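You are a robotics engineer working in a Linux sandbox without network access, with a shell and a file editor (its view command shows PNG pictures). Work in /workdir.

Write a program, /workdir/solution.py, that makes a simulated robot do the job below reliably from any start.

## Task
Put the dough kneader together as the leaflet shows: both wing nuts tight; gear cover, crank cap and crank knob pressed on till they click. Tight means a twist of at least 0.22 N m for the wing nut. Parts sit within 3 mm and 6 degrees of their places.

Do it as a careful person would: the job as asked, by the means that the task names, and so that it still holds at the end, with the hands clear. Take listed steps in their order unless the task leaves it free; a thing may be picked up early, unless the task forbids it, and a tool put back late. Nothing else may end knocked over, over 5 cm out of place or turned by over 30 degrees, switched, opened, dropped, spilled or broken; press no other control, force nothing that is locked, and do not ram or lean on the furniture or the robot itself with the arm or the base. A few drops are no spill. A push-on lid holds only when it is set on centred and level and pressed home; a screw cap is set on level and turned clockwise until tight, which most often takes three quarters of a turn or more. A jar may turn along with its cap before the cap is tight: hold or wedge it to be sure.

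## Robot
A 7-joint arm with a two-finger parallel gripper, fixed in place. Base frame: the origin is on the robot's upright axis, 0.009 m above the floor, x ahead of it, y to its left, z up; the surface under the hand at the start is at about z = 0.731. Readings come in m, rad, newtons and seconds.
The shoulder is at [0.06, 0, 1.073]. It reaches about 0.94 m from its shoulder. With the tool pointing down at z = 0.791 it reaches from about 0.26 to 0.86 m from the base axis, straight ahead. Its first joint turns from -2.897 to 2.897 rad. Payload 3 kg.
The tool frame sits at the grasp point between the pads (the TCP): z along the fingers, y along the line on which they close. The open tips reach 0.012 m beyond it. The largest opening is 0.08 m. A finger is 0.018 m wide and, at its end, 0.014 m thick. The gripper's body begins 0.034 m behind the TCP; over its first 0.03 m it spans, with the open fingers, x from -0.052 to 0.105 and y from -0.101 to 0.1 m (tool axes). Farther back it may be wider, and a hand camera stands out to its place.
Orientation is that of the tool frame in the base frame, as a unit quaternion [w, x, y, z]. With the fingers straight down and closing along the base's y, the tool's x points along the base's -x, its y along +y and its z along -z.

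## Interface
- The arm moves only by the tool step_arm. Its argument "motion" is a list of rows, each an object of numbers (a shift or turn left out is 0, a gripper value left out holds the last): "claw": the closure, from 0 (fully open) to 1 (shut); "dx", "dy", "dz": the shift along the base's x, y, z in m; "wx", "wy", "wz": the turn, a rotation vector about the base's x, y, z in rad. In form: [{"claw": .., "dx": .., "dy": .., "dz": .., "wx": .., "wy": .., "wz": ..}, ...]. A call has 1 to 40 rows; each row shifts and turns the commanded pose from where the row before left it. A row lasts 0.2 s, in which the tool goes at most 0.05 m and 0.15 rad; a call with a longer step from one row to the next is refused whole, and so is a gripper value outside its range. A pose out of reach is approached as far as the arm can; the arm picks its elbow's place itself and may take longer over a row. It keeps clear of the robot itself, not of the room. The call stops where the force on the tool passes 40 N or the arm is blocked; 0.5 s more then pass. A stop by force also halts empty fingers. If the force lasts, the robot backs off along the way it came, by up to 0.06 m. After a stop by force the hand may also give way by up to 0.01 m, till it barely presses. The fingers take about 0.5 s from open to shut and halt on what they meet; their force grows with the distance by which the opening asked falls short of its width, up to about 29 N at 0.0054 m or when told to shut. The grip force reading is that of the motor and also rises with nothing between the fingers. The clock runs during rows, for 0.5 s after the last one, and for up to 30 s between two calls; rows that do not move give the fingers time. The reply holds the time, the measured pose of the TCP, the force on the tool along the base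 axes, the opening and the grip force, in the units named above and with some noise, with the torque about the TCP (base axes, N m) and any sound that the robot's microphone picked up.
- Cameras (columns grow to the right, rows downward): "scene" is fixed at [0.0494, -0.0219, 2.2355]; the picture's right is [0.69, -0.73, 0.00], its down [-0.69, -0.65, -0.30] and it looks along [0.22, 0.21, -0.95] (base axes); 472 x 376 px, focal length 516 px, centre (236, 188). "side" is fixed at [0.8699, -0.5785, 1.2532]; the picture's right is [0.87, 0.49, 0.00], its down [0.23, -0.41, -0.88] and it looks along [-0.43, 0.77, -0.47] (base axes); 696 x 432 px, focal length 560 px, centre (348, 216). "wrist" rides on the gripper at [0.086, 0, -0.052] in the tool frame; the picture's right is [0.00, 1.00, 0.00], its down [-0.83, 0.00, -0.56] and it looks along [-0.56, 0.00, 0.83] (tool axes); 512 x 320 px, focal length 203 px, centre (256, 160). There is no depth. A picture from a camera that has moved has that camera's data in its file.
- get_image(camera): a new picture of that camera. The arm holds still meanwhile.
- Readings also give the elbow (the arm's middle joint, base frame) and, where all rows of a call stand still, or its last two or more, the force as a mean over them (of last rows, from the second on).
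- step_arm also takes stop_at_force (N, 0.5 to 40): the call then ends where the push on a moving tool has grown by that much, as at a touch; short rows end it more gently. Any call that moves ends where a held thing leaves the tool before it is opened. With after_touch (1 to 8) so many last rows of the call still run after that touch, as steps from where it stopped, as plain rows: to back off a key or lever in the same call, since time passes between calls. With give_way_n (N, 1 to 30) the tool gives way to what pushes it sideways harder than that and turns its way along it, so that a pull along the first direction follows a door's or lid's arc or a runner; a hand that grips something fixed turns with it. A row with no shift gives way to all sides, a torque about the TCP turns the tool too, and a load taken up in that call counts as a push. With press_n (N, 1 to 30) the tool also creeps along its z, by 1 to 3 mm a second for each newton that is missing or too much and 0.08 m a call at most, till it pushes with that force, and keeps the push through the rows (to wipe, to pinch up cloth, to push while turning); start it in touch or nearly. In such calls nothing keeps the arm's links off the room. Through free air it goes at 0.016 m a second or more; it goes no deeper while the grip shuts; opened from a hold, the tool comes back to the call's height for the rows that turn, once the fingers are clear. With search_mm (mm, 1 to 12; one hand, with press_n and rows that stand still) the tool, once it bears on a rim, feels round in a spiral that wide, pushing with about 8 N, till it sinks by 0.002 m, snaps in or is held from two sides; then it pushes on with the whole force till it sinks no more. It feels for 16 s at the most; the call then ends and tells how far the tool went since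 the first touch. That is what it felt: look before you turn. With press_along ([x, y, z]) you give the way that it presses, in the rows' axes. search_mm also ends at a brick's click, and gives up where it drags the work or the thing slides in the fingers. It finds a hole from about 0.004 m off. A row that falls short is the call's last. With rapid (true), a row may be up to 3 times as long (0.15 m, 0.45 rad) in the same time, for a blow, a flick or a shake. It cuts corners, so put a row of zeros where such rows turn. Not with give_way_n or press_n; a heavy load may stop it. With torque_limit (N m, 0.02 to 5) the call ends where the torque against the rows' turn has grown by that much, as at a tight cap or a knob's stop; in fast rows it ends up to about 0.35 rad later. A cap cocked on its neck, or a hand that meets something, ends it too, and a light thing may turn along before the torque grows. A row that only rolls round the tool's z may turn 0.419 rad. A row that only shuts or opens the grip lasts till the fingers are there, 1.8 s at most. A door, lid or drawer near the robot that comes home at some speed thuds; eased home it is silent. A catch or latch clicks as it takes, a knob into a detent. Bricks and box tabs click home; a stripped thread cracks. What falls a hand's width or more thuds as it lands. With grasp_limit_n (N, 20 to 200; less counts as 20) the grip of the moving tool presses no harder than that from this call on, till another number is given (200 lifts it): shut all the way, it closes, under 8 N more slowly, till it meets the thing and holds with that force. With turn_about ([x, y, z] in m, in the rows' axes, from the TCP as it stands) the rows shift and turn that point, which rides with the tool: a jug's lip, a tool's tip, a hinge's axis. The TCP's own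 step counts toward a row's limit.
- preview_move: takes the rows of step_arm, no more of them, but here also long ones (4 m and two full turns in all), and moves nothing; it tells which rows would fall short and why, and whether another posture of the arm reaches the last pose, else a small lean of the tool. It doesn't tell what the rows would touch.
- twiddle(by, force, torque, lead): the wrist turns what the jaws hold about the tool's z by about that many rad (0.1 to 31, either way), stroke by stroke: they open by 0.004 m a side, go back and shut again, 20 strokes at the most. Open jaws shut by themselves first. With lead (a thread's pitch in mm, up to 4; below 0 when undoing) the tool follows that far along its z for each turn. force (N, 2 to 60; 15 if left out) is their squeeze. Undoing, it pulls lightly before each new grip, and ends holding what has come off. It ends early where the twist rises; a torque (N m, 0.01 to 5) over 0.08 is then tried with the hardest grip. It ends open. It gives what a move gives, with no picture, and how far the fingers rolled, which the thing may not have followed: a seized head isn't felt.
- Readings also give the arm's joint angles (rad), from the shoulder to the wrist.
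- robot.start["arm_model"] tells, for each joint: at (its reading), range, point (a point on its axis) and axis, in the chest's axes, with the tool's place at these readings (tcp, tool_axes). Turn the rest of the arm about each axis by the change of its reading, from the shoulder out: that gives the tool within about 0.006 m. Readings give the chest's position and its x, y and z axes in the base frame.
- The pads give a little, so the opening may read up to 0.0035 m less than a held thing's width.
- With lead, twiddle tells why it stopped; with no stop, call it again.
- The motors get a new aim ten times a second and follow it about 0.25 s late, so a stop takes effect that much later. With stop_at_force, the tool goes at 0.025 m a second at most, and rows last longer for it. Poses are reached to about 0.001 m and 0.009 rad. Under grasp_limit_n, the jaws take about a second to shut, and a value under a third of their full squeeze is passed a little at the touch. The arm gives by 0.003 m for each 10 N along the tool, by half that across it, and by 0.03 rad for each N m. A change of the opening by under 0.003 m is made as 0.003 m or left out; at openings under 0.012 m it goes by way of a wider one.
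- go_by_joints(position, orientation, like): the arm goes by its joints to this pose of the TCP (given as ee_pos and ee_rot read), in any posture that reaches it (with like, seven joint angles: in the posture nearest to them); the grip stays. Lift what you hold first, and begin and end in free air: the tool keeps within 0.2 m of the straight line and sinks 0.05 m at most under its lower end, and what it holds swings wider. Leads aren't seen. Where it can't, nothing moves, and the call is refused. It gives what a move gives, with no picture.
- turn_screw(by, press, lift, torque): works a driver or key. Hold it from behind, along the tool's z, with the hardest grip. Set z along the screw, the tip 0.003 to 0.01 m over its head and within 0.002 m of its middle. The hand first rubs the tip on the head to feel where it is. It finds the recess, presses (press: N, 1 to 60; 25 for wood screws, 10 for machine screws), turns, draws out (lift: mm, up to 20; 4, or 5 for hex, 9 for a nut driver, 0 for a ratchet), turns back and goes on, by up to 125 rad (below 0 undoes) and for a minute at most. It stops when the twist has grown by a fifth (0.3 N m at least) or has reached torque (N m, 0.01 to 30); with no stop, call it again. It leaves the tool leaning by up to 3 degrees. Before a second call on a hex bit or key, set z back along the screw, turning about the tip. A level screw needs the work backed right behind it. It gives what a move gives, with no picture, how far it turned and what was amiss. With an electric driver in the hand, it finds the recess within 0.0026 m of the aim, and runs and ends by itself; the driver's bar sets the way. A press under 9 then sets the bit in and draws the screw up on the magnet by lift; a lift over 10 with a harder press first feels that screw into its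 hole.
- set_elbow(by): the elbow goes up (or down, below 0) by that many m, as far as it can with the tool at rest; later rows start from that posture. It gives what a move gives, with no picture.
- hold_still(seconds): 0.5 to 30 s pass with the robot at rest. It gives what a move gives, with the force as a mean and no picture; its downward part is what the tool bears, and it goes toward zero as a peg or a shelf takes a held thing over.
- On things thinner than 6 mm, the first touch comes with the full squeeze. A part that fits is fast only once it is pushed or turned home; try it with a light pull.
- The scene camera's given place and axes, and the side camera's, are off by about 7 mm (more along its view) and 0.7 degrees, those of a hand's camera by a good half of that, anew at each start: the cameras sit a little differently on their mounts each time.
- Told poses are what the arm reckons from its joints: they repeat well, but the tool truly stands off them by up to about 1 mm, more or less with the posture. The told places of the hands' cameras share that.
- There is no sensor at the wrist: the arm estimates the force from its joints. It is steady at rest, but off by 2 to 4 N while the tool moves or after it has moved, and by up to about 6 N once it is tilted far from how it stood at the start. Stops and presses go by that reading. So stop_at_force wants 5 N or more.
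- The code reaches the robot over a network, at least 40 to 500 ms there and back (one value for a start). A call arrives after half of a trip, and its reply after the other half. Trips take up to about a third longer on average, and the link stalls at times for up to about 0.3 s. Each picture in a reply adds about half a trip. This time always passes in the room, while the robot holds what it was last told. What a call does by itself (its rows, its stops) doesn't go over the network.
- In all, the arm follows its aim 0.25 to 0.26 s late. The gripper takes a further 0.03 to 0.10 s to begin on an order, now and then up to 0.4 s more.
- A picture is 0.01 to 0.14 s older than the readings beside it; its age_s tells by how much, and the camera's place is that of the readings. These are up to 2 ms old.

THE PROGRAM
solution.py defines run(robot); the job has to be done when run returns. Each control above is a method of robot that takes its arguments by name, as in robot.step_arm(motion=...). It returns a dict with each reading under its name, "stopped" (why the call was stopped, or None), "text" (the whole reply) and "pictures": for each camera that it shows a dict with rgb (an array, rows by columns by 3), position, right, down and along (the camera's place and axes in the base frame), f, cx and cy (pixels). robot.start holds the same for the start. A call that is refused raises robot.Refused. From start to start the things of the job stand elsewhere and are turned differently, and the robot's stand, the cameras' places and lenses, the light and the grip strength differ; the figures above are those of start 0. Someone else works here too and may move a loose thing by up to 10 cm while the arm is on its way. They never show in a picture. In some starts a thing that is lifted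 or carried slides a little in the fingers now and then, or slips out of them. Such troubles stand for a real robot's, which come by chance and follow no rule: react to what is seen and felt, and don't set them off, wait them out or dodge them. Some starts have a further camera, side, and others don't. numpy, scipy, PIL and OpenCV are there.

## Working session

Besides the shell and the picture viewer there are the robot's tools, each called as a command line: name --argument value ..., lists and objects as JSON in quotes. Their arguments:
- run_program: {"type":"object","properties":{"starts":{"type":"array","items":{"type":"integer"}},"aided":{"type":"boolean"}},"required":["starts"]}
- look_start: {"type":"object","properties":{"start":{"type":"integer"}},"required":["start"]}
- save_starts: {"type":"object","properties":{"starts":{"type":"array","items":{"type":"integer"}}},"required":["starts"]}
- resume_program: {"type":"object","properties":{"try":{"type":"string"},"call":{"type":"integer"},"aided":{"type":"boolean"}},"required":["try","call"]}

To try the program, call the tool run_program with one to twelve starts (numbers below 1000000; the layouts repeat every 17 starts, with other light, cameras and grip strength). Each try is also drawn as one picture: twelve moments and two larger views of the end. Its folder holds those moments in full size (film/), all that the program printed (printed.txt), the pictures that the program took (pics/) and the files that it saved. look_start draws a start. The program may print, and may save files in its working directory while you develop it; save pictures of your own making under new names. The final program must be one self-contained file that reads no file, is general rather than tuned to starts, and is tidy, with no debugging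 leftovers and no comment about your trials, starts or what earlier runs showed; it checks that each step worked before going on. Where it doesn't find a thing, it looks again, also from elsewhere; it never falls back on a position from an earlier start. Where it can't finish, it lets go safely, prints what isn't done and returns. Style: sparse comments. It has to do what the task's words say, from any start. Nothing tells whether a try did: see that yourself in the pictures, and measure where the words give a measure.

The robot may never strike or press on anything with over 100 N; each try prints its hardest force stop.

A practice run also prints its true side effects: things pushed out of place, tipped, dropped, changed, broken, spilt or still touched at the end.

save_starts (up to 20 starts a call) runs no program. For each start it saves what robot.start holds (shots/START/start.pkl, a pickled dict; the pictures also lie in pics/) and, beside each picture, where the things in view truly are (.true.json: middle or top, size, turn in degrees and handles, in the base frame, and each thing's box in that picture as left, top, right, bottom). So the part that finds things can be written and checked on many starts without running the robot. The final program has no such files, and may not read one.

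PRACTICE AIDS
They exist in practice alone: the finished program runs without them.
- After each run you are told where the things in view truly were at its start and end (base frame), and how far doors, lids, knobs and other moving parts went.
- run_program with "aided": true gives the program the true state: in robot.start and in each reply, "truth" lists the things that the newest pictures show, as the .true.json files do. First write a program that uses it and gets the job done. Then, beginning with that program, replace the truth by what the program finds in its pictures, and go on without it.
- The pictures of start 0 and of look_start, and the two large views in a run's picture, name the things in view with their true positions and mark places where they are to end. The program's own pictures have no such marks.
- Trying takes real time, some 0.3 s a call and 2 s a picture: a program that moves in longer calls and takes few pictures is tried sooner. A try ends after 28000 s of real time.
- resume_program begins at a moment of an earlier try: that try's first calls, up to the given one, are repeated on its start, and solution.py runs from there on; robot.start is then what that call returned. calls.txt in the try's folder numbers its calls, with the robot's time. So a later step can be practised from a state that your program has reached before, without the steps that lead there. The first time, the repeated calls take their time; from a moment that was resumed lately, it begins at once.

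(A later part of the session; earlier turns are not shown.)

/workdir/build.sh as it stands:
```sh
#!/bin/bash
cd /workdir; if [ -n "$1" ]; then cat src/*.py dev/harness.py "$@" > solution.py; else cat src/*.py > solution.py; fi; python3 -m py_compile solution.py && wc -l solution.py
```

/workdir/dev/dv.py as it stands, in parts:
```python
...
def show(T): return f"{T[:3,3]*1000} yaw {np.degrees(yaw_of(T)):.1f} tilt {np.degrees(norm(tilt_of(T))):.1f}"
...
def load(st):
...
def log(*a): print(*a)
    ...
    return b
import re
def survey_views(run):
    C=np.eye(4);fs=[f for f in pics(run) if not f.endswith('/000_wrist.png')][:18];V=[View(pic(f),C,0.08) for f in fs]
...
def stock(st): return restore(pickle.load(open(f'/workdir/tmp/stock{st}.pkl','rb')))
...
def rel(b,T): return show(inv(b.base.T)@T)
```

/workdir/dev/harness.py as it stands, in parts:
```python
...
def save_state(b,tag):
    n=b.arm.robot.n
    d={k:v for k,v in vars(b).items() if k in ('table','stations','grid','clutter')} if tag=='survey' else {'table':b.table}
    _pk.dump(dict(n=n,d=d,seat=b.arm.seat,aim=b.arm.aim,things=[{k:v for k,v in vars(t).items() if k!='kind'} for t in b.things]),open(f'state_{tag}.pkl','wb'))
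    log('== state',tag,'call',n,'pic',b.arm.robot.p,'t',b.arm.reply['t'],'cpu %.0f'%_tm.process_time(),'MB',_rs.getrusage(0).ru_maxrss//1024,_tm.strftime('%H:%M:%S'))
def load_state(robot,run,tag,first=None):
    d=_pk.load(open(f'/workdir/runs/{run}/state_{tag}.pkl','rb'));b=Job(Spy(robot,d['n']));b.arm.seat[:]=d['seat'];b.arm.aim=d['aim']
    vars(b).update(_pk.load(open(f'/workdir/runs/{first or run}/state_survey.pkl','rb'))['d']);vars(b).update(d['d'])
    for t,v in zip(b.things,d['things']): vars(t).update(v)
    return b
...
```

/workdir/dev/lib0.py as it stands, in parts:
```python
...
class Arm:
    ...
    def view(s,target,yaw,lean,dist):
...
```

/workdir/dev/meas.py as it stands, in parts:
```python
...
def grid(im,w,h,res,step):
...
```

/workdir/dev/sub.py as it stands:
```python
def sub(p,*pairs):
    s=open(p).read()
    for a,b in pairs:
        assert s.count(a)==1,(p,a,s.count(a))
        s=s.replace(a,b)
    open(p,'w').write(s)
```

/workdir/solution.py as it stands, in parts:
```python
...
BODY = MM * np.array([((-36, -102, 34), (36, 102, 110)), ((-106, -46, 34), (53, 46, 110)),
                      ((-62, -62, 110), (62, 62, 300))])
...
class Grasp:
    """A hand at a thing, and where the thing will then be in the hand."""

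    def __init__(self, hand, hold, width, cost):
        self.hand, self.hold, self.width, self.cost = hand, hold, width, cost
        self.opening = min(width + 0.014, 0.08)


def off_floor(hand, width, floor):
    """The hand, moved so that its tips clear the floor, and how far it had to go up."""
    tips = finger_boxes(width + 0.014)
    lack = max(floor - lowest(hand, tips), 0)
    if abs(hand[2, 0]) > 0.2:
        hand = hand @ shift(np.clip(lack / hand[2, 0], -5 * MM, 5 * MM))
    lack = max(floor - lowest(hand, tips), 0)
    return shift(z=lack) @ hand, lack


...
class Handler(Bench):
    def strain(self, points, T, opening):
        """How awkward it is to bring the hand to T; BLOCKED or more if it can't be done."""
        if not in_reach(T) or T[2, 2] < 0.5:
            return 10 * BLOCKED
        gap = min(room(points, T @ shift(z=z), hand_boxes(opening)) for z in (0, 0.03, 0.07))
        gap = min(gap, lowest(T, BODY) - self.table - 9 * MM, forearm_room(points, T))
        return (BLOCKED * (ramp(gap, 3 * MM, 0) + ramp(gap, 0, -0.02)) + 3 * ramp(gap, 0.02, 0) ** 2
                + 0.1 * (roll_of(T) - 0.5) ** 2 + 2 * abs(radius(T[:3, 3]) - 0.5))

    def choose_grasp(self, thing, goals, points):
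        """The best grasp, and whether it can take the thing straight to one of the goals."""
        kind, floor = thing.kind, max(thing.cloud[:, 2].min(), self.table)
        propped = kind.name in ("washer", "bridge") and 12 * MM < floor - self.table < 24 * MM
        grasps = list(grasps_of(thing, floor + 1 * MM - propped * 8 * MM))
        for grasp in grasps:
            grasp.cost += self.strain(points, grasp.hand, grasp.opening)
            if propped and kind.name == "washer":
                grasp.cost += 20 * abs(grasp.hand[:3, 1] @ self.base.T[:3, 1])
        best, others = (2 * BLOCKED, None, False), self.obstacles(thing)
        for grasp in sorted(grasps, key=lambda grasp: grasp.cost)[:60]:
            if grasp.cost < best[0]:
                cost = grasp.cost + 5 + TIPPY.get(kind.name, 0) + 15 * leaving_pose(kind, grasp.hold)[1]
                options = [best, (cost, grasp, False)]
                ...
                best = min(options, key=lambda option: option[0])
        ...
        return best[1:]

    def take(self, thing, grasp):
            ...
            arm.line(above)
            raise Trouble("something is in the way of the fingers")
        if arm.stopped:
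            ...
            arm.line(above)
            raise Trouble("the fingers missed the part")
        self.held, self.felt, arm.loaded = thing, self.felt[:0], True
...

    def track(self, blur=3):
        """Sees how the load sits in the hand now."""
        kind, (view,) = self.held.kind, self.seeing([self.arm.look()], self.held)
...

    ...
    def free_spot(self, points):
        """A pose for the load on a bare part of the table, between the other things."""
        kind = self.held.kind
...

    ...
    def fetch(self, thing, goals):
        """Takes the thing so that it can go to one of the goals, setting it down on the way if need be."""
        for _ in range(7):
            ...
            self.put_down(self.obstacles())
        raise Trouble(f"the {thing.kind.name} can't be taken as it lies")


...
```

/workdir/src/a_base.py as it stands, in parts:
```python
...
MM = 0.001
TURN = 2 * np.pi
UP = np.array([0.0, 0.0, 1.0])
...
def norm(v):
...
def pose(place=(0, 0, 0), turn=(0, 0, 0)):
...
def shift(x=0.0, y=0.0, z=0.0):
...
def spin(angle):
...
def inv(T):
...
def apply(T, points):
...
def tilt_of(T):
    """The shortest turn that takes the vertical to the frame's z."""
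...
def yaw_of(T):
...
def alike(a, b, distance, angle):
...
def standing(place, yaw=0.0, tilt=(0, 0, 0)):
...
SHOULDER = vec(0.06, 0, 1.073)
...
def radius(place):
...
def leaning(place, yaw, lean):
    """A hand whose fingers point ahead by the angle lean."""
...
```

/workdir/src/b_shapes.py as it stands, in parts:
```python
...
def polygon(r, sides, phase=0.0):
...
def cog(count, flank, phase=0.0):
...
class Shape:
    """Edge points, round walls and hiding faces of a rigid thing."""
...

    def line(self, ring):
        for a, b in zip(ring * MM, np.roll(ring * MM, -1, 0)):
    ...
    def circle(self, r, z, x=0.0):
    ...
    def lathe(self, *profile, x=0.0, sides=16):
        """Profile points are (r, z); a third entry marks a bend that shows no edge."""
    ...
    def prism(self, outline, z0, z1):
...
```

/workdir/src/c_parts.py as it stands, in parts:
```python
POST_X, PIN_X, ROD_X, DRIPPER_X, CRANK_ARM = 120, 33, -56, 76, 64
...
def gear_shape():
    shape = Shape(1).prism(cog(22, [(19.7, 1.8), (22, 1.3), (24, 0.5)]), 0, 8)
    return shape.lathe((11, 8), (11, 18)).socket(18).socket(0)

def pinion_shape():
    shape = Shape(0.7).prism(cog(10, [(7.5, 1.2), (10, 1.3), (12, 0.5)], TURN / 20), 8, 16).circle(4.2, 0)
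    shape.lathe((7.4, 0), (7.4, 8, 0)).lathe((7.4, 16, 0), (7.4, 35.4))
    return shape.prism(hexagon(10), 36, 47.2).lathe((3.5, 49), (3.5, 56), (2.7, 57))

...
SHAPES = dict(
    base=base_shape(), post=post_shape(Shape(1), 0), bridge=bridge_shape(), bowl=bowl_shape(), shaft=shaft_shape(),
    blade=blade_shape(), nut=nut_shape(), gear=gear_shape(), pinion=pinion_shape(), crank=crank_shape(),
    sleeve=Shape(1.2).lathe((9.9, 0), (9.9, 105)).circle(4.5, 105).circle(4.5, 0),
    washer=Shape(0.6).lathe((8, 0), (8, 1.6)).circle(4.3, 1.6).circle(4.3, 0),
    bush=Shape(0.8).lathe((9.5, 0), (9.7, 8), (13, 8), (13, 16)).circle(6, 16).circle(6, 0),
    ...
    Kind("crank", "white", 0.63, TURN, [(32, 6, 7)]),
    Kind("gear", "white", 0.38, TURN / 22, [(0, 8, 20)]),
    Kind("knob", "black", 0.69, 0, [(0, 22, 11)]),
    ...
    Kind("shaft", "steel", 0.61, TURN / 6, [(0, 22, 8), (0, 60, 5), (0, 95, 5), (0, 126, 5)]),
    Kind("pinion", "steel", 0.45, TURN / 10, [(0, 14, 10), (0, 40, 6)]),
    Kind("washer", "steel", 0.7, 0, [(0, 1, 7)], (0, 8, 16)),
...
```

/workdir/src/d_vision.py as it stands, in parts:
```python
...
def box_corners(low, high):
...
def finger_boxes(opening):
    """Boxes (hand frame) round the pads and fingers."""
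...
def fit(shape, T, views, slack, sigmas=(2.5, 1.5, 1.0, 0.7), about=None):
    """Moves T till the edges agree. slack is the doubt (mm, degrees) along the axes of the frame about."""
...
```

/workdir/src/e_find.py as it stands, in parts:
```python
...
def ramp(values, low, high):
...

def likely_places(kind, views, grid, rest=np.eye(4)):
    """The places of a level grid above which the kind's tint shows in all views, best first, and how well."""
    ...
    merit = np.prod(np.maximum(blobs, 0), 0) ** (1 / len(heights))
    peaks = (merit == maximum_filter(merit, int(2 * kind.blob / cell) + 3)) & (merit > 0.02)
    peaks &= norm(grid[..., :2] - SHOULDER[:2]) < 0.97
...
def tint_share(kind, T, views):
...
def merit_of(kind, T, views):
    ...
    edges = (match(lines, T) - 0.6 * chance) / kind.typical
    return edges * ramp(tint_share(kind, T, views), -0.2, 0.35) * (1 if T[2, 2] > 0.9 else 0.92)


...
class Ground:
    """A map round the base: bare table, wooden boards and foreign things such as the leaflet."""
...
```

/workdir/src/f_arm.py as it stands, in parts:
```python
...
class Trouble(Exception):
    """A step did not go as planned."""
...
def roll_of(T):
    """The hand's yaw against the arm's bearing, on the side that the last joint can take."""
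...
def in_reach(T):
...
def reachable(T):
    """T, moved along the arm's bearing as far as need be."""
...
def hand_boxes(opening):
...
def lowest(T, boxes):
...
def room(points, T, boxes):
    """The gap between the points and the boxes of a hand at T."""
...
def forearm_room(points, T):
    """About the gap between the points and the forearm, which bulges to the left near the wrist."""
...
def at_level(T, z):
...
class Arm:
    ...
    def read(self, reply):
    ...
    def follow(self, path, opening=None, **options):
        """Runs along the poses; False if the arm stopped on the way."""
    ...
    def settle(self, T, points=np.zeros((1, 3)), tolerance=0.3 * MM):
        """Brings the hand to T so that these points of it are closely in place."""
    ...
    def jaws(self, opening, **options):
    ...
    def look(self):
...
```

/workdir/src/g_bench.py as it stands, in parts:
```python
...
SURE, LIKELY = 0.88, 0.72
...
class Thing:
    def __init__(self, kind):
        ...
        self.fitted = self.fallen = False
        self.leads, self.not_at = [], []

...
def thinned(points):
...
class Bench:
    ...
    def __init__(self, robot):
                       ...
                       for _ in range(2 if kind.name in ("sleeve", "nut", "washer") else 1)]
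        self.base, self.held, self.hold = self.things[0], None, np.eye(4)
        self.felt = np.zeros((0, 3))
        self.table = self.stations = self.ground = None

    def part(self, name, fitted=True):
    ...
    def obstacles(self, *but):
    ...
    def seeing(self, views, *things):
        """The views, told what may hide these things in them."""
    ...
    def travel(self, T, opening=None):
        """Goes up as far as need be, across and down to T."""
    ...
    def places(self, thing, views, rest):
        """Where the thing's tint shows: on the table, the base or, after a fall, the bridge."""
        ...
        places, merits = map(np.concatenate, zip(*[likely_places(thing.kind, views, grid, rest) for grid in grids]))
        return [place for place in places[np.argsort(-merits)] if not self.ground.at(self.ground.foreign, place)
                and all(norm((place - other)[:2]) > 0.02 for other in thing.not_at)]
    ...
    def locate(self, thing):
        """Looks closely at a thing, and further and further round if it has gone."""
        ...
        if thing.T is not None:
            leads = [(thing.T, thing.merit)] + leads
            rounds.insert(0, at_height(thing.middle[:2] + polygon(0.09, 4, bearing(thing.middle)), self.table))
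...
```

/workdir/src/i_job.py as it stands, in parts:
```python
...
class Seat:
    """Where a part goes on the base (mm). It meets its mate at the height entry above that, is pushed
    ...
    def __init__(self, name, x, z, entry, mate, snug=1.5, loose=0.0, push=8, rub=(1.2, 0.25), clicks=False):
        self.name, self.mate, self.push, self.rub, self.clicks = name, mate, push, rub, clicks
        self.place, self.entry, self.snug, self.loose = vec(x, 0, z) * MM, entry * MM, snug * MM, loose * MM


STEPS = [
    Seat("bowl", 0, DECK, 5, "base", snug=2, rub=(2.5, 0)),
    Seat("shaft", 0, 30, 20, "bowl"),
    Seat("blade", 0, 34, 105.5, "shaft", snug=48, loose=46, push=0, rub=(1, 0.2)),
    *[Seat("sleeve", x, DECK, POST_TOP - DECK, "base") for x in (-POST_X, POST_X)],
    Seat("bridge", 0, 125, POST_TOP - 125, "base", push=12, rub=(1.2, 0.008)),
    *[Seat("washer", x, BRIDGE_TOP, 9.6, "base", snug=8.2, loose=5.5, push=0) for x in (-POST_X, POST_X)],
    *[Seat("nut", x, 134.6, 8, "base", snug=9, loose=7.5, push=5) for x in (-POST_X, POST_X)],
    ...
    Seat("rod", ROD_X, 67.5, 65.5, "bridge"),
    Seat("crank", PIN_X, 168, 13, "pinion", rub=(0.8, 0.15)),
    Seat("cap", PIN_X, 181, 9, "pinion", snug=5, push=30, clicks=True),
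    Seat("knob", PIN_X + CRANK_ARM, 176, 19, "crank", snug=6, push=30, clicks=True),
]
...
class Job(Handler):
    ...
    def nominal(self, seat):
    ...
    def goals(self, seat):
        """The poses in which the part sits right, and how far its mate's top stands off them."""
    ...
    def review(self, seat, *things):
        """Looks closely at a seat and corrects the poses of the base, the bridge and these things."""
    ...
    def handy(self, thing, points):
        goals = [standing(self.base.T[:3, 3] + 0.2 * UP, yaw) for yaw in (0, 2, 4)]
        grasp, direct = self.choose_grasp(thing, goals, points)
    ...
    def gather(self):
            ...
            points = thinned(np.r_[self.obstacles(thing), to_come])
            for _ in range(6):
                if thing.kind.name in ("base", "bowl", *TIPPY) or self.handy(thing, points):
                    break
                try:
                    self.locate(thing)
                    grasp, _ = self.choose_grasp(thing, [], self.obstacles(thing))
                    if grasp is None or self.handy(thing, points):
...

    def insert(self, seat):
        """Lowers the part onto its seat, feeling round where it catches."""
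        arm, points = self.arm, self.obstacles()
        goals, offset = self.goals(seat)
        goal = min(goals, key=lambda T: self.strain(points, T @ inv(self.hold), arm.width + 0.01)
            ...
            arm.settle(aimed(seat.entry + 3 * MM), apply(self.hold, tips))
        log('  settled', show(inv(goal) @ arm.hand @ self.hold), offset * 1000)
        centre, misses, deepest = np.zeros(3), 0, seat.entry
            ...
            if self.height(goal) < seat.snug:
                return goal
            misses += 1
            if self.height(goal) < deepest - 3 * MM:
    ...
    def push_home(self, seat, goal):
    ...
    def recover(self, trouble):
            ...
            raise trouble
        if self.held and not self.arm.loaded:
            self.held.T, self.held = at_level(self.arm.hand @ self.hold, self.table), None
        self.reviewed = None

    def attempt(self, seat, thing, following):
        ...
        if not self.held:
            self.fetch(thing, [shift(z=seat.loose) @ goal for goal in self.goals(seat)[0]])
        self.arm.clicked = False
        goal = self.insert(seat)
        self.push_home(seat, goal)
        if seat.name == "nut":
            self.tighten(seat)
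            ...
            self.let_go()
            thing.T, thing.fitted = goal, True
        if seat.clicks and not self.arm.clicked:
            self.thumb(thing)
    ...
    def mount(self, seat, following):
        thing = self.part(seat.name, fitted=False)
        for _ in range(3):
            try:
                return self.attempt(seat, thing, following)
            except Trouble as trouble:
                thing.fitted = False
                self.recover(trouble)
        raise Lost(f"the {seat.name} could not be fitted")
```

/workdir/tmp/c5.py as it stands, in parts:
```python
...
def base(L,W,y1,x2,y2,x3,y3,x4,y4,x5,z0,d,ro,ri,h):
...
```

View /workdir/tmp/a.png

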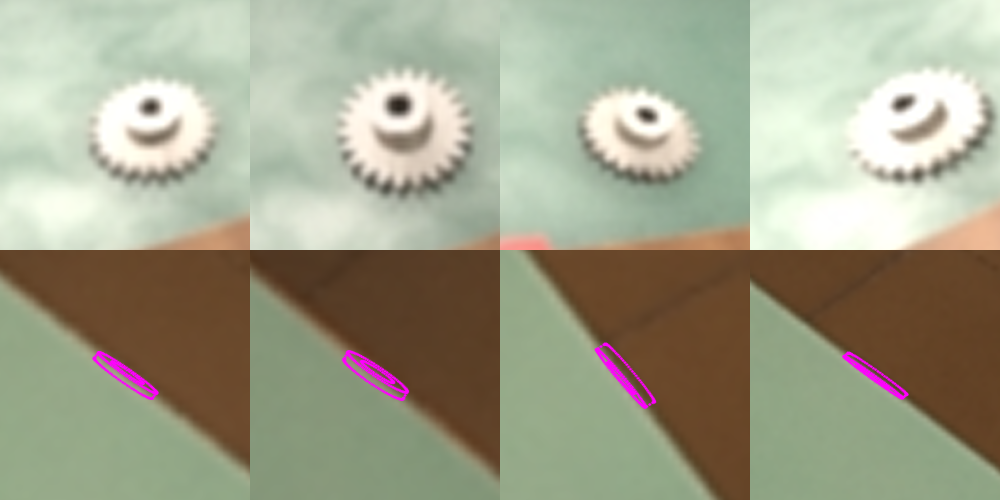

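```bash
cd /workdir && python3 - <<'E'
import sys;sys.path.insert(0,'dev')
from sub import sub
sub('src/b_shapes.py',('''    def line(self, ring):''','''    def every(self, step):
        self.step = step * MM
        return self

    def line(self, ring):'''))
sub('src/c_parts.py',('shape = Shape(1).prism(cog(22','shape = Shape(2.5).prism(cog(22'),('return shape.lathe((11, 8), (11, 18))','return shape.every(0.6).lathe((11, 8), (11, 18))'),
('''    shape = Shape(0.7).prism(cog(10, [(7.5, 1.2), (10, 1.3), (12, 0.5)], TURN / 20), 8, 16).circle(4.2, 0)
    shape.lathe((7.4, 0), (7.4, 8, 0)).lathe((7.4, 16, 0), (7.4, 35.4))
''','''    shape = Shape(1.4).prism(cog(10, [(7.5, 1.2), (10, 1.3), (12, 0.5)], TURN / 20), 8, 16).every(0.7)
    shape.lathe((7.4, 0), (7.4, 8, 0)).lathe((7.4, 16, 0), (7.4, 35.4)).circle(4.2, 0)
'''))
sub('src/e_find.py',('''def likely_places(''','''def ridges(image, half):
    """What belongs to straight lines that are longer than twice half."""
    strokes = [cv2.line(np.zeros((2 * half + 1,) * 2, np.uint8), half - end, half + end, 1)
               for end in np.round(polygon(half, 32)[:16]).astype(int)]
    return np.max([cv2.morphologyEx(image, cv2.MORPH_OPEN, stroke) for stroke in strokes], 0)


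def likely_places('''),
('''    peaks = (merit ==''','''    merit -= ridges(merit.astype(np.float32), int(max(1.6 * kind.size, 0.022) / cell))
    peaks = (merit =='''),('(merit > 0.02)','(merit > 0.01)'),
('''    return edges * ramp(tint_share(kind, T, views), -0.2, 0.35) * (1 if T[2, 2] > 0.9 else 0.92)
''','''    askew = min(abs(norm(tilt_of(T)) - norm(tilt_of(rest))) for rest in kind.rests)
    return edges * ramp(tint_share(kind, T, views), -0.2, 0.35) * ramp(askew, 1.3, 0.35) * (1 if T[2, 2] > 0.9 else 0.92)
'''))
E
cat > tmp/g5.py <<'E'
exec(open('/workdir/dev/dv.py').read())
for st in (0,1,2,3,5,6,7,8,11,12,13,15):
    b=stock(st);V,T,C=survey_views(f'023_start{st}');out=[];Ts=[t.T for t in b.things];ms=[t.middle for t in b.things]
    for t in b.things[4:]: t.T=None
    for t,X,m in list(zip(b.things,Ts,ms))[4:]:
        P=b.places(t,b.seeing(V,t),np.eye(4));k=np.flatnonzero(norm((np.array(P)-m)[:,:2])<.02);t.T=X
        if not len(k) or k[0]>2: out.append((t.kind.name,k[:1].tolist()))
    print(st,out)
E
(python3 tmp/g3.py 0,1,2,3,5,6 > tmp/l1 2>&1 & python3 tmp/g3.py 7,8,11,12,13,15 > tmp/l2 2>&1; wait); cat tmp/l1 tmp/l2; python3 tmp/g5.py
```

```text
0 89s cover 1.08 [289  73   7] 0; gear 1.37 [353 238   0] 0; nut 0.83 [455 -56  13] 133; rod 0.84 [-273  -97    8] 0; pinion 0.84 [219  15   7] 0
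1 48s cover 1.07 [222 111   7] 0; gear 1.48 [318 232   0] 0; rod 0.80 [-270 -109    8] 0; pinion 0.86 [274  47   8] 0
2 22s cover 1.06 [213 125   7] 0; gear 1.48 [314 127   7] 0; pinion 0.99 [327 232   0] 0
3 24s cover 1.09 [351 217   0] 0; gear 1.48 [293  53   8] 0; pinion 0.90 [ 340 -188    0] 0
5 22s cover 1.07 [214 114   7] 0; gear 1.24 [350 230   0] 0; pinion 0.90 [332 -98   7] 0
6 36s cover 0.96 [228 129   8] 0; gear 1.03 [352 216   0] 0; pinion 0.82 [328  57   7] 0
7 27s cover 1.09 [216 122   7] 0; gear 1.47 [317 120   8] 0; pinion 1.02 [298 275   0] 0
8 44s cover 1.08 [217 112   8] 0; gear 1.38 [285 289   0] 0; rod 0.80 [-271 -116    8] 0; pinion 0.75 [ 164 -198    0] 0
11 80s cover 1.03 [232  70   7] 0; gear 1.32 [318  95   7] 0; nut 0.82 [453  41   1] 17; rod 0.74 [-270  -95    8] 0; pinion 0.75 [ 308 -157    7] 0
12 37s cover 1.05 [362 226  -1] 0; gear 1.41 [506  50   0] 0; pinion 0.85 [258  44   6] 0
13 69s cover 0.96 [363 181   3] 7; gear 1.18 [315  86   7] 0; nut 0.92 [157 -96   7] 88; rod 0.84 [-270 -125    8] 0; pinion 0.79 [275 219   0] 0
15 35s cover 1.04 [213 114   7] 0; gear 1.30 [305 229   0] 0; pinion 0.76 [193  37   7] 0
0 [('crank', [])]
1 [('crank', []), ('shaft', [4])]
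2 [('crank', [])]
3 [('crank', []), ('shaft', [4])]
5 [('crank', [])]
6 [('crank', [])]
7 [('crank', [3]), ('shaft', [6])]
8 [('crank', [])]
11 [('crank', []), ('shaft', [4])]
12 [('rod', [9])]
13 [('crank', [])]
15 [('crank', [])]
```

```bash
cd /workdir && cat > src/h_handle.py <<'E'


# ---------------------------------------------------------------- taking and leaving things

class Grip:
    """A place to pinch (mm). The pads meet the part at z, with the grasp point further back;
    the tips have to stay above the height ledge."""

    def __init__(self, z, back, width, count=24, phase=0.0, x=0, y=0, slope=0.0, ledge=-99, cost=0):
        self.back, self.width, self.ledge, self.cost = back * MM, width * MM, ledge * MM, cost
        self.frames = [shift(x * MM) @ spin(phase + k * TURN / count) @ pose((0, y * MM, z * MM), (slope, 0, 0))
                       for k in range(count)]


GRIPS = dict(
    bowl=[Grip(81, 4, 4, y=-80, slope=0.17), Grip(81, 4, 4, y=80, slope=-0.17)],
    shaft=[Grip(114, 4, 10, 6, np.pi / 6)], blade=[Grip(43, 6, 22)], sleeve=[Grip(94, 4, 20)],
    bridge=[Grip(4, 4, 58, 2), Grip(4, 8, 58, 2, cost=1)], washer=[Grip(0.8, 6.2, 16)],
    bush=[Grip(12.5, 8.5, 26)], nut=[Grip(6, 8, 16, 2), Grip(14, 6, 36, 2, np.pi / 2, cost=1)],
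    gear=[Grip(14, 7.5, 22, ledge=8), Grip(5, 8, 48, cost=8)],
    pinion=[Grip(28, 5, 15), Grip(42, 6, 10, 6, np.pi / 6, cost=3), Grip(12, 6, 24, cost=8)],
    cover=[Grip(z, 6, 58, 2, x=x, cost=abs(x - 10) / 10 + (22 - z) / 5) for x in (-18, 10, 40) for z in (22, 8)]
    + [Grip(15.7, 3, 31.5, 2, x=10, y=-24 * side, slope=side * np.pi / 2, cost=3) for side in (-1, 1)],
    dripper=[Grip(38, 8.5, 35), Grip(27, 6, 35, cost=4)], rod=[Grip(75, 8, 18)], knob=[Grip(23, 4, 26)],
    crank=[Grip(7, 7.5, 22, 2), Grip(5, 8.5, 14, 2, x=36, cost=2), Grip(4, 5, 8, 2, x=36, slope=np.pi / 2, cost=3)],
    cap=[Grip(5.5, 8.5, 18)])
LEANS = np.radians((-45, -40, -35, -30, -22, -15, -8, 0, 8, 15, 22, 30, 35, 40, 45))
TILTS = Rotation.from_rotvec([(x, y, 0) for x in np.arange(-1, 1.01, 0.1) for y in np.arange(-1, 1.01, 0.05)
                              if np.hypot(x, y) < 1.01]).as_matrix()
TIPPY = dict(shaft=8, sleeve=8, dripper=35, rod=35, washer=20, bridge=8)
BLOCKED = 100


class Grasp:
    """A hand at a thing, and where the thing will then be in the hand."""

    def __init__(self, hand, hold, width, cost):
        self.hand, self.hold, self.width, self.cost = hand, hold, width, cost
        self.opening = min(width + 0.014, 0.08)


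def hands_at(grip, T):
    """Hands whose pads lie flat on the grip's faces, with a cost for leaning."""
    for at in (T @ frame for frame in grip.frames):
        upright = T[2, 2] > 0.9
        if abs(at[2, 1]) > 0.6:
            continue
        if not upright:
            at = at @ pose(turn=(0, np.arctan2(at[2, 0], at[2, 2]), 0))
        for lean in LEANS:
            cost = 6 * abs(lean) + bool(lean) if upright else 20 * at[2, 1] ** 2
            yield at @ pose(turn=(0, -lean, 0)), grip.cost + cost


def off_floor(hand, tips, floor):
    """The hand, moved so that its tips clear the floor, and how far it had to go up."""
    lack = max(floor - lowest(hand, tips), 0)
    if abs(hand[2, 0]) > 0.2:
        hand = hand @ shift(np.clip(lack / hand[2, 0], -5 * MM, 5 * MM))
    lack = max(floor - lowest(hand, tips), 0)
    return shift(z=lack) @ hand, lack


def leaving_pose(thing, hold):
    """The best pose in which a hand can leave its load on the level z = 0, and how far from good it is."""
    kind, hands = thing.kind, np.r_[TILTS, [hold[:3, :3].T]]
    hand_ups = hands[:, 2]
    ups = hand_ups @ hold[:3, :3]
    bottoms = (ups @ kind.shape.cloud.T).min(1)
    drops = np.zeros(len(hands))
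    for boxes, gap in ((finger_boxes(0.04), 1 * MM), (BODY, 12 * MM)):
        low = (boxes * hand_ups[:, None, None]).min(2).sum(2).min(1)
        drops = np.maximum(drops, gap - low + hand_ups @ hold[:3, 3] + bottoms)
    wanted = 1.2 if kind.name in ("dripper", "rod") else 0
    costs = (abs(np.arccos(ups[:, 2].clip(-1, 1)) - wanted) + (drops / (0.025 + 0.008 * thing.set_downs)) ** 2
             + 0.2 * abs(hand_ups[:, 1]) + 9 * (hand_ups[:, 2] < 0.5))
    k = costs.argmin()
    T = pose(turn=Rotation.from_matrix(hands[k] @ hold[:3, :3]).as_rotvec())
    return pose((*-apply(T, kind.middle)[:2], drops[k] - bottoms[k])) @ T, costs[k]


class Handler(Bench):
    def strain(self, points, T, opening):
        """How awkward it is to bring the hand to T; BLOCKED or more if it can't be done."""
        if not in_reach(T) or T[2, 2] < 0.5:
            return 10 * BLOCKED
        corners = apply(T, np.vstack([box_corners(*box) for box in BODY]))
        gap = min(room(points, T @ shift(z=z), hand_boxes(opening)) for z in (0, 0.03, 0.07))
        gap = min(gap, (corners[:, 2] - self.ground.floor(corners)).min() - 1 * MM, forearm_room(points, T))
        return (BLOCKED * (ramp(gap, 3 * MM, -1 * MM) ** 3 + ramp(gap, 0, -0.02)) + 3 * ramp(gap, 0.02, 0) ** 2
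                + 0.1 * (roll_of(T) - 0.5) ** 2 + 2 * abs(radius(T[:3, 3]) - 0.5))

    def grasps_of(self, thing, twists):
        """twists: sideways tilts of the hand, which the thing follows as the fingers shut."""
        kind, T, cloud = thing.kind, thing.T, thing.cloud
        if not kind.period:
            T = T @ spin(np.arctan2(T[2, 1], T[2, 0]))
        bottom = cloud[:, 2].min()
        propped = kind.name in ("washer", "bridge") and 12 * MM < bottom - self.table < 24 * MM
        for grip in GRIPS[kind.name]:
            tips = finger_boxes(grip.width + 0.014)
            under = np.vstack([box_corners(*box) for box in tips[::3]])
            least = max(bottom - propped * 8 * MM, T[2, 3] + grip.ledge if T[2, 2] > 0.9 else 0)
            for at, cost in hands_at(grip, T):
                if propped and kind.name == "washer":
                    cost += 20 * abs(at[:3, 1] @ self.base.T[:3, 1])
                for twist in twists:
                    tipping = at @ pose(turn=(twist, 0, 0)) @ inv(at)
                    hand = tipping @ at @ shift(z=grip.back)
                    floor = max(least, self.ground.floor(apply(hand, under)).max()) + 1 * MM
                    hand, raised = off_floor(hand, tips, floor)
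                    square = inv(tipping) @ hand
                    if (raised < 0.0135 - grip.back and in_reach(hand)
                            and room(cloud, square, hand_boxes(grip.width + 5 * MM)) > 0):
                        yield Grasp(hand, inv(square) @ thing.T, grip.width, cost + 2 * raised / MM + 40 * abs(twist))

    def choose_grasp(self, thing, goals, points):
        """The best grasp, and whether it can take the thing straight to one of the goals."""
        others, options = self.obstacles(thing), [((None, False), 3 * BLOCKED)]
        for twists in ((0,), (-0.4, -0.2, 0.2, 0.4)):
            plans = []
            for grasp in self.grasps_of(thing, twists):
                strain = self.strain(points, grasp.hand, grasp.opening)
                cost = grasp.cost + strain + 8 * sum(alike(grasp.hand, T, 0.01, 0.3) for T in thing.misses)
                if strain < BLOCKED:
                    detour = 5 + TIPPY.get(thing.kind.name, 0) + 20 * leaving_pose(thing, grasp.hold)[1]
                    options.append(((grasp, False), cost + detour))
                    if goals and (thing.kind.name != "nut" or grasp.hold[2, 2] > 0.999 and grasp.width < 0.02):
                        plans.append((grasp, cost + 30 * (1 - grasp.hold[2, 2]) - 3))
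            for grasp, cost in sorted(plans, key=second)[:60]:
                if cost < min(options, key=second)[1]:
                    strain = min(self.strain(others, goal @ inv(grasp.hold), grasp.width + 0.008) + extra
                                 for goal, extra in goals)
                    options += [((grasp, True), cost + strain)] * bool(strain < BLOCKED)
            if min(options, key=second)[1] < 30:
                break
        (g, d), c = min(options, key=second); log('  grasp', thing.kind.name, '%.1f' % c, g and '%s cost %.1f roll %.2f lean %.0f w %.0f' % (show(g.hold), g.cost, roll_of(g.hand), np.degrees(norm(tilt_of(g.hand))), g.width * 1000), d)
        return min(options, key=second)[0]

    def in_place(self, thing, view):
        """Whether one picture shows the thing where it should be."""
        T, edges = fit(thing.kind.shape, thing.T, self.seeing([view], thing), (2, 2, 0.2, 0, 0, 1))
        log('  in place', thing.kind.name, show(inv(thing.T) @ T), '%.2f' % (edges / thing.kind.typical))
        return edges > 0.55 * thing.kind.typical and alike(T, thing.T, 2 * MM, 0.1)

    def take(self, thing, grasp):
        arm = self.arm
        depth = apply(grasp.hold, thing.kind.shape.cloud)[:, 2].max()
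        above = reachable(grasp.hand @ shift(z=min(depth, 0.03) + 0.027))
        self.travel(above, grasp.opening)
        if norm(thing.middle - self.doubted) > 2 * MM and not self.in_place(thing, arm.look()):
            self.doubted = thing.middle
            raise Trouble(f"the {thing.kind.name} has moved")
        arm.settle(grasp.hand, tolerance=0.5 * MM)
        thing.misses.append(grasp.hand)
        if not alike(arm.hand, grasp.hand, 3 * MM, 0.05):
            log('  blocked', show(inv(grasp.hand) @ arm.hand), extra(arm))
            tips = np.outer((1, -1), (0, grasp.opening / 2 + 7 * MM, 0)) - 12 * MM * UP
            self.felt = np.r_[self.felt, apply(arm.hand, tips)]
            arm.line(above)
            raise Trouble("something is in the way of the fingers")
        if arm.stopped:
            arm.line(shift(z=0.5 * MM) @ arm.hand)
        arm.jaws(0)
        log('  closed', arm.width, arm.force, show(inv(grasp.hand) @ arm.hand))
        if arm.width < max(grasp.width - 6 * MM, 1 * MM) or arm.width > grasp.width + 3 * MM:
            arm.jaws(grasp.opening)
            arm.line(above)
            raise Trouble("the fingers missed the part")
        self.held, self.felt, arm.loaded = thing, self.felt[:0], True
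        thing.fallen, thing.misses, thing.not_at = False, [], []
        self.hold = self.pinch = pose((inv(arm.hand) @ grasp.hand)[:3, 3] * (1, 0, 1)) @ grasp.hold
        arm.follow([reachable(shift(z=z * MM) @ arm.aim) for z in (2, 5, 9, 14, 20, 29, 41, 55, 55)])
        self.track()

    def track(self):
        """Sees how the load sits in the hand now."""
        kind, (view,) = self.held.kind, self.seeing([self.arm.look()], self.held)
        slack = (0.3, 0.5, 4, 0.7, 2, 6 if kind.period or kind.name == "bowl" else 0)
        fine, coarse = (1.5, 1, 0.7, 0.7), (3, 2, 1, 0.7)
        starts = [(self.pinch, fine, 0.03), (self.pinch, np.geomspace(10, 0.7, 8), 0.02), (self.hold, fine, 0.01)]
        starts += [(shift(z=z * MM) @ self.hold, coarse, 0) for z in (-7, -3, 3)]
        tries = [(*fit(kind.shape, view.hand @ hold, [view], slack, sigmas, view.hand), bonus)
                 for hold, sigmas, bonus in starts]
        T, edges, _ = max(tries, key=lambda found: found[1] + found[2])
        log('   track', show(inv(view.hand) @ T @ inv(self.pinch)), np.array([t[1] for t in tries]), self.arm.width)
        if edges > 0.45 * kind.typical:
            self.hold = inv(view.hand) @ T
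        return view

    def let_go(self):
        arm, thing = self.arm, self.held
        depth = apply(self.hold, thing.kind.shape.cloud)[:, 2].max()
        thing.T, self.held, arm.loaded = arm.hand @ self.hold, None, False
        arm.follow([arm.hand] * 3, min(arm.width + 0.01, 0.08))
        arm.line(reachable(arm.aim @ shift(z=min(depth, 0.03) + 0.03)), 0.008)

    def grounded(self, thing):
        """The thing's pose, lowered onto the table."""
        return shift(z=self.ground.floor(thing.middle) - thing.cloud[:, 2].min()) @ thing.T

    def free_spot(self, points):
        """A pose for the load on a bare part of the table, between the other things."""
        kind, ground = self.held.kind, self.ground
        rest = leaving_pose(self.held, self.hold)[0]
        span = norm(apply(rest, kind.shape.cloud)[:, :2]).max() + 0.03 * ramp(rest[2, 2], 1, 0.9)
        mess = maximum_filter(cv2.GaussianBlur(ground.mess, (0, 0), 1), int(2 * (0.7 * span + 0.025) / ground.CELL))
        spots, mess = ground.grid[::4, ::4].reshape(-1, 3), mess[::4, ::4].ravel()
        spots = np.c_[spots[:, :2], ground.floor(spots)]
        gaps = np.array([norm(points[::3, :2] - spot[:2]).min() for spot in spots]) - span
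        costs = (10 * mess + 20 * ramp(gaps, 0.08, 0.01) ** 2 + 2 * norm(spots - self.arm.hand[:3, 3])
                 + 100 * ramp(abs(norm(spots[:, :2] - SHOULDER[:2]) - 0.55), 0.17, 0.3))
        options = [(T, costs[k] + self.strain(points, T @ inv(self.hold), self.arm.width + 0.01))
                   for k in np.argsort(costs)[:240:4]
                   for T in (standing(spots[k], yaw) @ rest for yaw in np.arange(12) * TURN / 12)]
        log('  spot', show(inv(self.base.T) @ min(options, key=second)[0]), min(options, key=second)[1])
        return min(options, key=second)[0]

    def put_down(self, points):
        thing, hand = self.held, self.free_spot(points) @ inv(self.hold)
        self.travel(reachable(shift(z=0.03) @ hand))
        self.arm.line(shift(z=-1 * MM) @ hand, 2 * MM, stop_at_force=7)
        self.let_go()
        thing.T, thing.fallen = self.grounded(thing), thing.T[2, 2] < 0.99
        thing.set_downs += 1

    def fetch(self, thing, goals):
        """Takes the thing so that it can go to one of the goals, setting it down on the way if need be."""
        for _ in range(5):
            self.locate(thing)
            grasp, direct = self.choose_grasp(thing, goals, self.obstacles(thing))
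            if grasp is None:
                self.felt = self.felt[:0]
                break
            self.take(thing, grasp)
            if direct:
                return
            self.put_down(self.obstacles())
        raise Trouble(f"the {thing.kind.name} can't be taken as it lies")
E
python3 - <<'E'
import sys;sys.path.insert(0,'dev')
from sub import sub
sub('src/c_parts.py',('"steel", 0.45','"steel", 0.41'),('"white", 0.38','"white", 0.48'))
sub('src/h_handle.py',('+ extra\n','+ toll\n'),('for goal, extra in goals','for goal, toll in goals'))
sub('src/g_bench.py',('self.leads, self.not_at = [], []','self.leads, self.not_at, self.misses, self.set_downs = [], [], [], 0'),
('''        self.base, self.held, self.hold = self.things[0], None, np.eye(4)
        self.felt = np.zeros((0, 3))
''','''        self.base, self.held = self.things[0], None
        self.hold = self.pinch = np.eye(4)
        self.felt, self.doubted = np.zeros((0, 3)), np.zeros(3)
'''),
('leads = [(thing.T, thing.merit)] + leads','leads = [(thing.T, thing.merit)] * bool(thing.merit) + leads'))
s=open('src/i_job.py').read()
a=s.index('        arm, points = self.arm, self.obstacles()\n        goals, offset');b=s.index("        log('  settled'")
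s=s[:a]+'''        arm, offset = self.arm, self.goals(seat)[1]

        def aimed(height, miss=np.zeros(3)):
            lead = offset * ramp(height, seat.entry - 0.022, seat.entry - 0.006)
            return pose(miss + lead + height * UP) @ goal @ inv(self.hold)

        tips = np.outer((1, -1), (POST_X * MM * (seat.name == "bridge"), 0, 0))
        arm.settle(aimed(seat.entry + 3 * MM), apply(self.hold, tips))
        self.track()
        arm.settle(aimed(seat.entry + 3 * MM), apply(self.hold, tips))
'''+s[b:]
open('src/i_job.py','w').write(s)
sub('src/i_job.py',('''    def insert(self, seat):''','''    def hover(self, seat):
        """Brings the load over its seat; gives the way of seating it and the pose to aim for."""
        arm = self.arm
        for doubtful in (True, False):
            points = self.obstacles()
            ways = [((way, goal), way.toll - 2 * (seat.name == "nut") * roll_of(goal @ inv(self.hold))
                     + self.strain(points, shift(z=way.loose) @ goal @ inv(self.hold), arm.width + 0.01))
                    for way in seat.ways() for goal in self.goals(seat)[0]]
            way, goal = min(ways, key=second)[0]
            self.travel(shift(z=seat.entry + 0.025) @ goal @ inv(self.hold))
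            if self.in_place(self.part("bridge") or self.base, self.track()) or not doubtful:
                return way, goal
            self.review(seat, self.part(seat.mate))

    def insert(self, seat, goal):'''),
('''                return goal
            misses''','''                return
            misses'''),
('''snug * MM, loose * MM
''','''snug * MM, loose * MM
        self.toll = 0

    def ways(self):
        """Where the hand can't follow it down, a part is let go just inside its entry."""
        short = copy.copy(self)
        short.loose = max(self.loose, self.entry / 2, self.entry - 0.025)
        short.snug, short.push, short.clicks, short.toll = short.loose + 2 * MM, 0, False, 10
        return [self] if self.loose or self.name in ("bowl", "bridge") else [self, short]
'''),
('Seat("crank", PIN_X, 168, 13, "pinion", rub=(0.8, 0.15))','Seat("crank", PIN_X, 170, 20, "pinion", snug=2.5, rub=(0.8, 0.15))'),
('Seat("cap", PIN_X, 181, 9, "pinion", snug=5','Seat("cap", PIN_X, 182.5, 8, "pinion", snug=4.5'),
('CRANK_ARM, 176, 19,','CRANK_ARM, 178, 20,'),
('goals = [standing(self.base.T[:3, 3] + 0.2 * UP, yaw) for yaw in (0, 2, 4)]','goals = [(standing(self.base.T[:3, 3] + 0.2 * UP, yaw), 0) for yaw in (0, 2, 4)]'),
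('''            self.fetch(thing, [shift(z=seat.loose) @ goal for goal in self.goals(seat)[0]])
        self.arm.clicked = False
        goal = self.insert(seat)
        self.push_home(seat, goal)
''','''            self.fetch(thing, [(shift(z=way.loose) @ goal, way.toll) for way in seat.ways() for goal in self.goals(seat)[0]])
        way, goal = self.hover(seat)
        self.arm.clicked = False
        self.insert(way, goal)
        self.push_home(way, goal)
'''),
('''            thing.T, thing.fitted = goal, True
''','''            thing.leads, thing.T, thing.fitted = [(thing.T, 1)], goal, True
'''),
('''        if self.held and not self.arm.loaded:
            self.held.T, self.held = at_level(self.arm.hand @ self.hold, self.table), None
''','''        thing = self.held
        if thing and not self.arm.loaded:
            thing.T, self.held = self.arm.hand @ self.hold, None
            thing.T, thing.merit, thing.fallen = self.grounded(thing), 0, True
            thing.leads = [(self.nominal(seat), 1) for seat in STEPS if seat.name == thing.kind.name
                           and norm((self.nominal(seat) - thing.T)[:2, 3]) < 0.015]
            self.arm.line(reachable(shift(z=0.04) @ self.arm.aim))
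'''),
('''        for _ in range(3):
            try:
                return self.attempt(seat, thing, following)
            except Trouble as trouble:
                thing.fitted = False
''','''        for _ in range(6):
            try:
                return self.attempt(seat, thing, following)
            except Trouble as trouble:
                thing.fallen, thing.fitted = thing.fallen or thing.fitted, False
'''),
('''                if thing.kind.name in ("base", "bowl", *TIPPY) or self.handy(thing, points):''','''                if thing.kind.name in ("base", "bowl", *TIPPY) or thing.merit < LIKELY or self.handy(thing, points):'''))
sub('src/a_base.py',('import re\n','import copy\nimport re\n'))
sub('dev/harness.py',("('table','stations','grid','clutter')} if tag=='survey' else {'table':b.table}","('table','stations')}"),("dict(n=n,d=d,","dict(**(dict(ground=vars(b.ground)) if tag=='survey' else {}),n=n,d=d,"),
("    vars(b).update(_pk.load(open(f'/workdir/runs/{first or run}/state_survey.pkl','rb'))['d']);","    b.ground=Ground(np.eye(4));vars(b.ground).update(_pk.load(open(f'/workdir/runs/{first or run}/state_survey.pkl','rb'))['ground']);"))
E
cat > tmp/g6.py <<'E'
exec(open('/workdir/dev/dv.py').read())
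# dry planning of the whole job
L=[];log=lambda *a:L.append(' '.join(map(str,a)))
def down(b,t,g,points):
    b.held,b.hold=t,g.hold;b.arm.hand=g.hand;b.arm.width=g.width;X=b.free_spot(points);b.held=None;t.set_downs+=1
    print('    ',L[-2][8:],'|',L[-1][:70])
    t.T=standing(X[:3,3],yaw_of(X));t.T=b.grounded(t)
for st in eval(sys.argv[1]):
    b=stock(st);print('##',st);t0=time.time()
    to_come=np.vstack([apply(b.nominal(s),SHAPES[s.name].cloud) for s in STEPS[:6]])
    for t in b.things:
        points=thinned(np.r_[b.obstacles(t),to_come])
        for _ in range(3):
            if t.kind.name in ("base","bowl",*TIPPY) or b.handy(t,points): break
            g,_=b.choose_grasp(t,[],b.obstacles(t))
            if g is None: print('   NO GRASP',t.kind.name,rel(b,t.T));break
            down(b,t,g,points)
    for s in STEPS:
        t=b.part(s.name,False);goals=[(shift(z=w.loose)@g,w.toll) for w in s.ways() for g in b.goals(s)[0]]
        for _ in range(3):
            g,d=b.choose_grasp(t,goals,b.obstacles(t))
            if g is None: print('   NO GRASP at step',t.kind.name,rel(b,t.T));break
            if d:
                if float(L[-1].split()[2])>11: print('   dear',L[-1])
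                break
            print('  via');down(b,t,g,b.obstacles(t))
        t.T,t.fitted=b.goals(s)[0][0],True
    print('  %.0fs'%(time.time()-t0),flush=True)
E
(python3 tmp/g6.py 0,1,2,3,5,6 > tmp/l1 2>&1 & python3 tmp/g6.py 7,8,11,12,13,15 > tmp/l2 2>&1; wait); cat tmp/l1 tmp/l2 | sed 's/  */ /g' | cut -c1-190
```

```text
## 0
 nut 12.5 [ 0.32 -0.84 -22.95] yaw 90.0 tilt 0.0 cost 7.2 roll -1.00 lean 17 w 36 False | spot [ 532. -164. -0.] yaw 135.1 tilt 0.0 0.7655767552124899
 NO GRASP nut [455.7 -56.52 13.13] yaw -82.6 tilt 133.3
 NO GRASP at step nut [455.7 -56.52 13.13] yaw -82.6 tilt 133.3
 34s
## 1
 nut 5.6 [ 0. 0. -14.] yaw 0.0 tilt 0.0 cost 0.0 roll 2.17 lean 0 w 16 False | spot [ 532. -164. 0.] yaw 57.6 tilt 0.0 1.2627788482424
 34s
## 2
 nut 5.3 [ -0. 0. -14.] yaw 0.0 tilt 0.0 cost 0.0 roll 1.41 lean 0 w 16 False | spot [-572. -104. 0.] yaw 160.3 tilt 0.0 1.3716244718975572
 pinion 8.7 [ 7.25 0. -32.05] yaw -165.0 tilt 15.0 cost 2.6 roll 2.61 lean 15 w 15 False | spot [ 64. 184. 0.] yaw -49.7 tilt 0.0 1.054510901703056
 38s
## 3
 cover 10.7 [ 19.66 0. -20.05] yaw -180.0 tilt 30.0 cost 4.1 roll 3.45 lean 30 w 58 False | spot [552.65 -69.52 -0. ] yaw -72.3 tilt 0.0 1.162020361253905
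 crank 5.2 [ 0. 0. -14.5] yaw -180.0 tilt 0.0 cost 0.0 roll 1.57 lean 0 w 22 False | spot [501.52 -89.75 -0. ] yaw 17.7 tilt 0.0 22.06993490936047
 nut 6.7 [ 0. 0. -20.] yaw -90.0 tilt 0.0 cost 1.0 roll 1.56 lean 0 w 36 False | spot [ 496. -176. -0.] yaw -12.3 tilt 0.0 6.633216776579025
 nut 8.2 [ 0. 0. -21.] yaw -90.0 tilt 0.0 cost 3.0 roll 0.56 lean 0 w 36 False | spot [ 496. -176. -0.] yaw -12.3 tilt 0.0 5.581699655711616
 nut 8.2 [ 0. 0. -21.] yaw -90.0 tilt 0.0 cost 3.0 roll 0.56 lean 0 w 36 False | spot [ 496. -176. -0.] yaw -12.3 tilt 0.0 5.581699655711616
 via
 nut 8.2 [ 0. 0. -21.] yaw -90.0 tilt 0.0 cost 3.0 roll 0.56 lean 0 w 36 False | spot [ 496. -176. -0.] yaw -12.3 tilt 0.0 5.581699655711616
 via
 nut 8.2 [ 0. 0. -21.] yaw -90.0 tilt 0.0 cost 3.0 roll 0.56 lean 0 w 36 False | spot [ 496. -176. -0.] yaw -12.3 tilt 0.0 5.581699655711616
 via
 nut 8.2 [ 0. 0. -21.] yaw -90.0 tilt 0.0 cost 3.0 roll 0.56 lean 0 w 36 False | spot [ 496. -176. -0.] yaw -12.3 tilt 0.0 5.581699655711616
 49s
## 5
 crank 13.9 [ 9.72 -0. -13.12] yaw -180.0 tilt 40.0 cost 5.9 roll -1.06 lean 40 w 22 False | spot [-575.25 -24.78 3.72] yaw 31.6 tilt 0.0 3.200876423575779
 gear 11.4 [ 10.57 0. -21.28] yaw 150.0 tilt 22.0 cost 5.0 roll 3.13 lean 22 w 22 False | spot [ 532. -104. 0.] yaw -148.4 tilt 0.0 1.202604530478091
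 34s
## 6
 crank 5.2 [ 0. -0. -14.5] yaw -180.0 tilt 0.0 cost 0.0 roll -0.78 lean 0 w 22 False | spot [ 558.8 -108.12 -0. ] yaw -95.0 tilt 0.0 2.5286227833133323
 gear 15.3 [ 13.76 0. -20.01] yaw 165.0 tilt 35.0 cost 7.2 roll 3.30 lean 35 w 22 False | spot [-320. -68. -0.] yaw 25.0 tilt 0.0 17.368801630412154
 gear 13.3 [ 12.57 0. -20.62] yaw 165.0 tilt 30.0 cost 6.4 roll 1.66 lean 30 w 22 False | spot [-164. -140. -0.] yaw -5.0 tilt 0.0 16.131036946426853
 40s
## 7
 32s
## 8
 gear 10.9 [-10.57 -0. -21.28] yaw -45.0 tilt 22.0 cost 5.0 roll 0.23 lean 22 w 22 False | spot [520. -92. -0.] yaw 69.5 tilt 0.0 1.520760302175455
 nut 12.2 [ 0.19 0.44 -21.78] yaw -90.0 tilt 0.0 cost 4.7 roll 2.48 lean 15 w 36 False | spot [100. 196. -0.] yaw 9.5 tilt 0.0 1.784099019111922
 37s
## 11
 crank 6.3 [ -0. 0. -14.5] yaw 0.0 tilt 0.0 cost 0.0 roll 2.49 lean 0 w 22 False | spot [ 537.11 -117.83 0. ] yaw 53.8 tilt 0.0 1.2338267176045283
 nut 12.4 [ 7.62 0.18 -15.58] yaw -180.0 tilt 15.0 cost 6.7 roll -0.98 lean 31 w 16 False | spot [556. 40. 0.] yaw -126.2 tilt 0.0 0.7743096334935655
 36s
## 12
 NO GRASP cover [362.01 226.43 -1.09] yaw -71.3 tilt 0.0
 via
 cover 21.1 [ 23.64 -0. -45.05] yaw 180.0 tilt 30.0 cost 7.1 roll 0.78 lean 30 w 58 False | spot [ 571.66 -118.13 4.78] yaw -110.4 tilt 1.4 2.265279499002139
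 31s
## 13
 NO GRASP cover [363.57 181.09 3.5 ] yaw -13.3 tilt 7.4
 nut 6.6 [ 0. 0. -20.] yaw -90.0 tilt 0.0 cost 1.0 roll 1.94 lean 0 w 36 False | spot [-512. -116. 0.] yaw 63.6 tilt 0.0 1.640295601408858
 nut 47.5 [ 13.99 -0.91 -12.14] yaw -90.0 tilt 87.9 cost 22.9 roll -1.16 lean 9 w 36 False | spot [ 522.8 -144.21 10.86] yaw -146.4 tilt 39.2 8.32820866471023
 NO GRASP pinion [275.23 219.36 0.49] yaw 33.7 tilt 0.0
 NO GRASP at step pinion [275.23 219.36 0.49] yaw 33.7 tilt 0.0
 NO GRASP at step cover [363.57 181.09 3.5 ] yaw -13.3 tilt 7.4
 33s
## 15
 crank 9.5 [-36. -0. -13.5] yaw 0.0 tilt 0.0 cost 2.0 roll 0.45 lean 0 w 14 False | spot [-588.05 -138.2 0. ] yaw -176.8 tilt 0.0 1.791099102514794
 nut 7.9 [ 0.87 0. -14.22] yaw -180.0 tilt 8.0 cost 2.4 roll -0.10 lean 8 w 16 False | spot [ 580. -152. 0.] yaw -116.8 tilt 0.0 1.46191402838055
 35s
```

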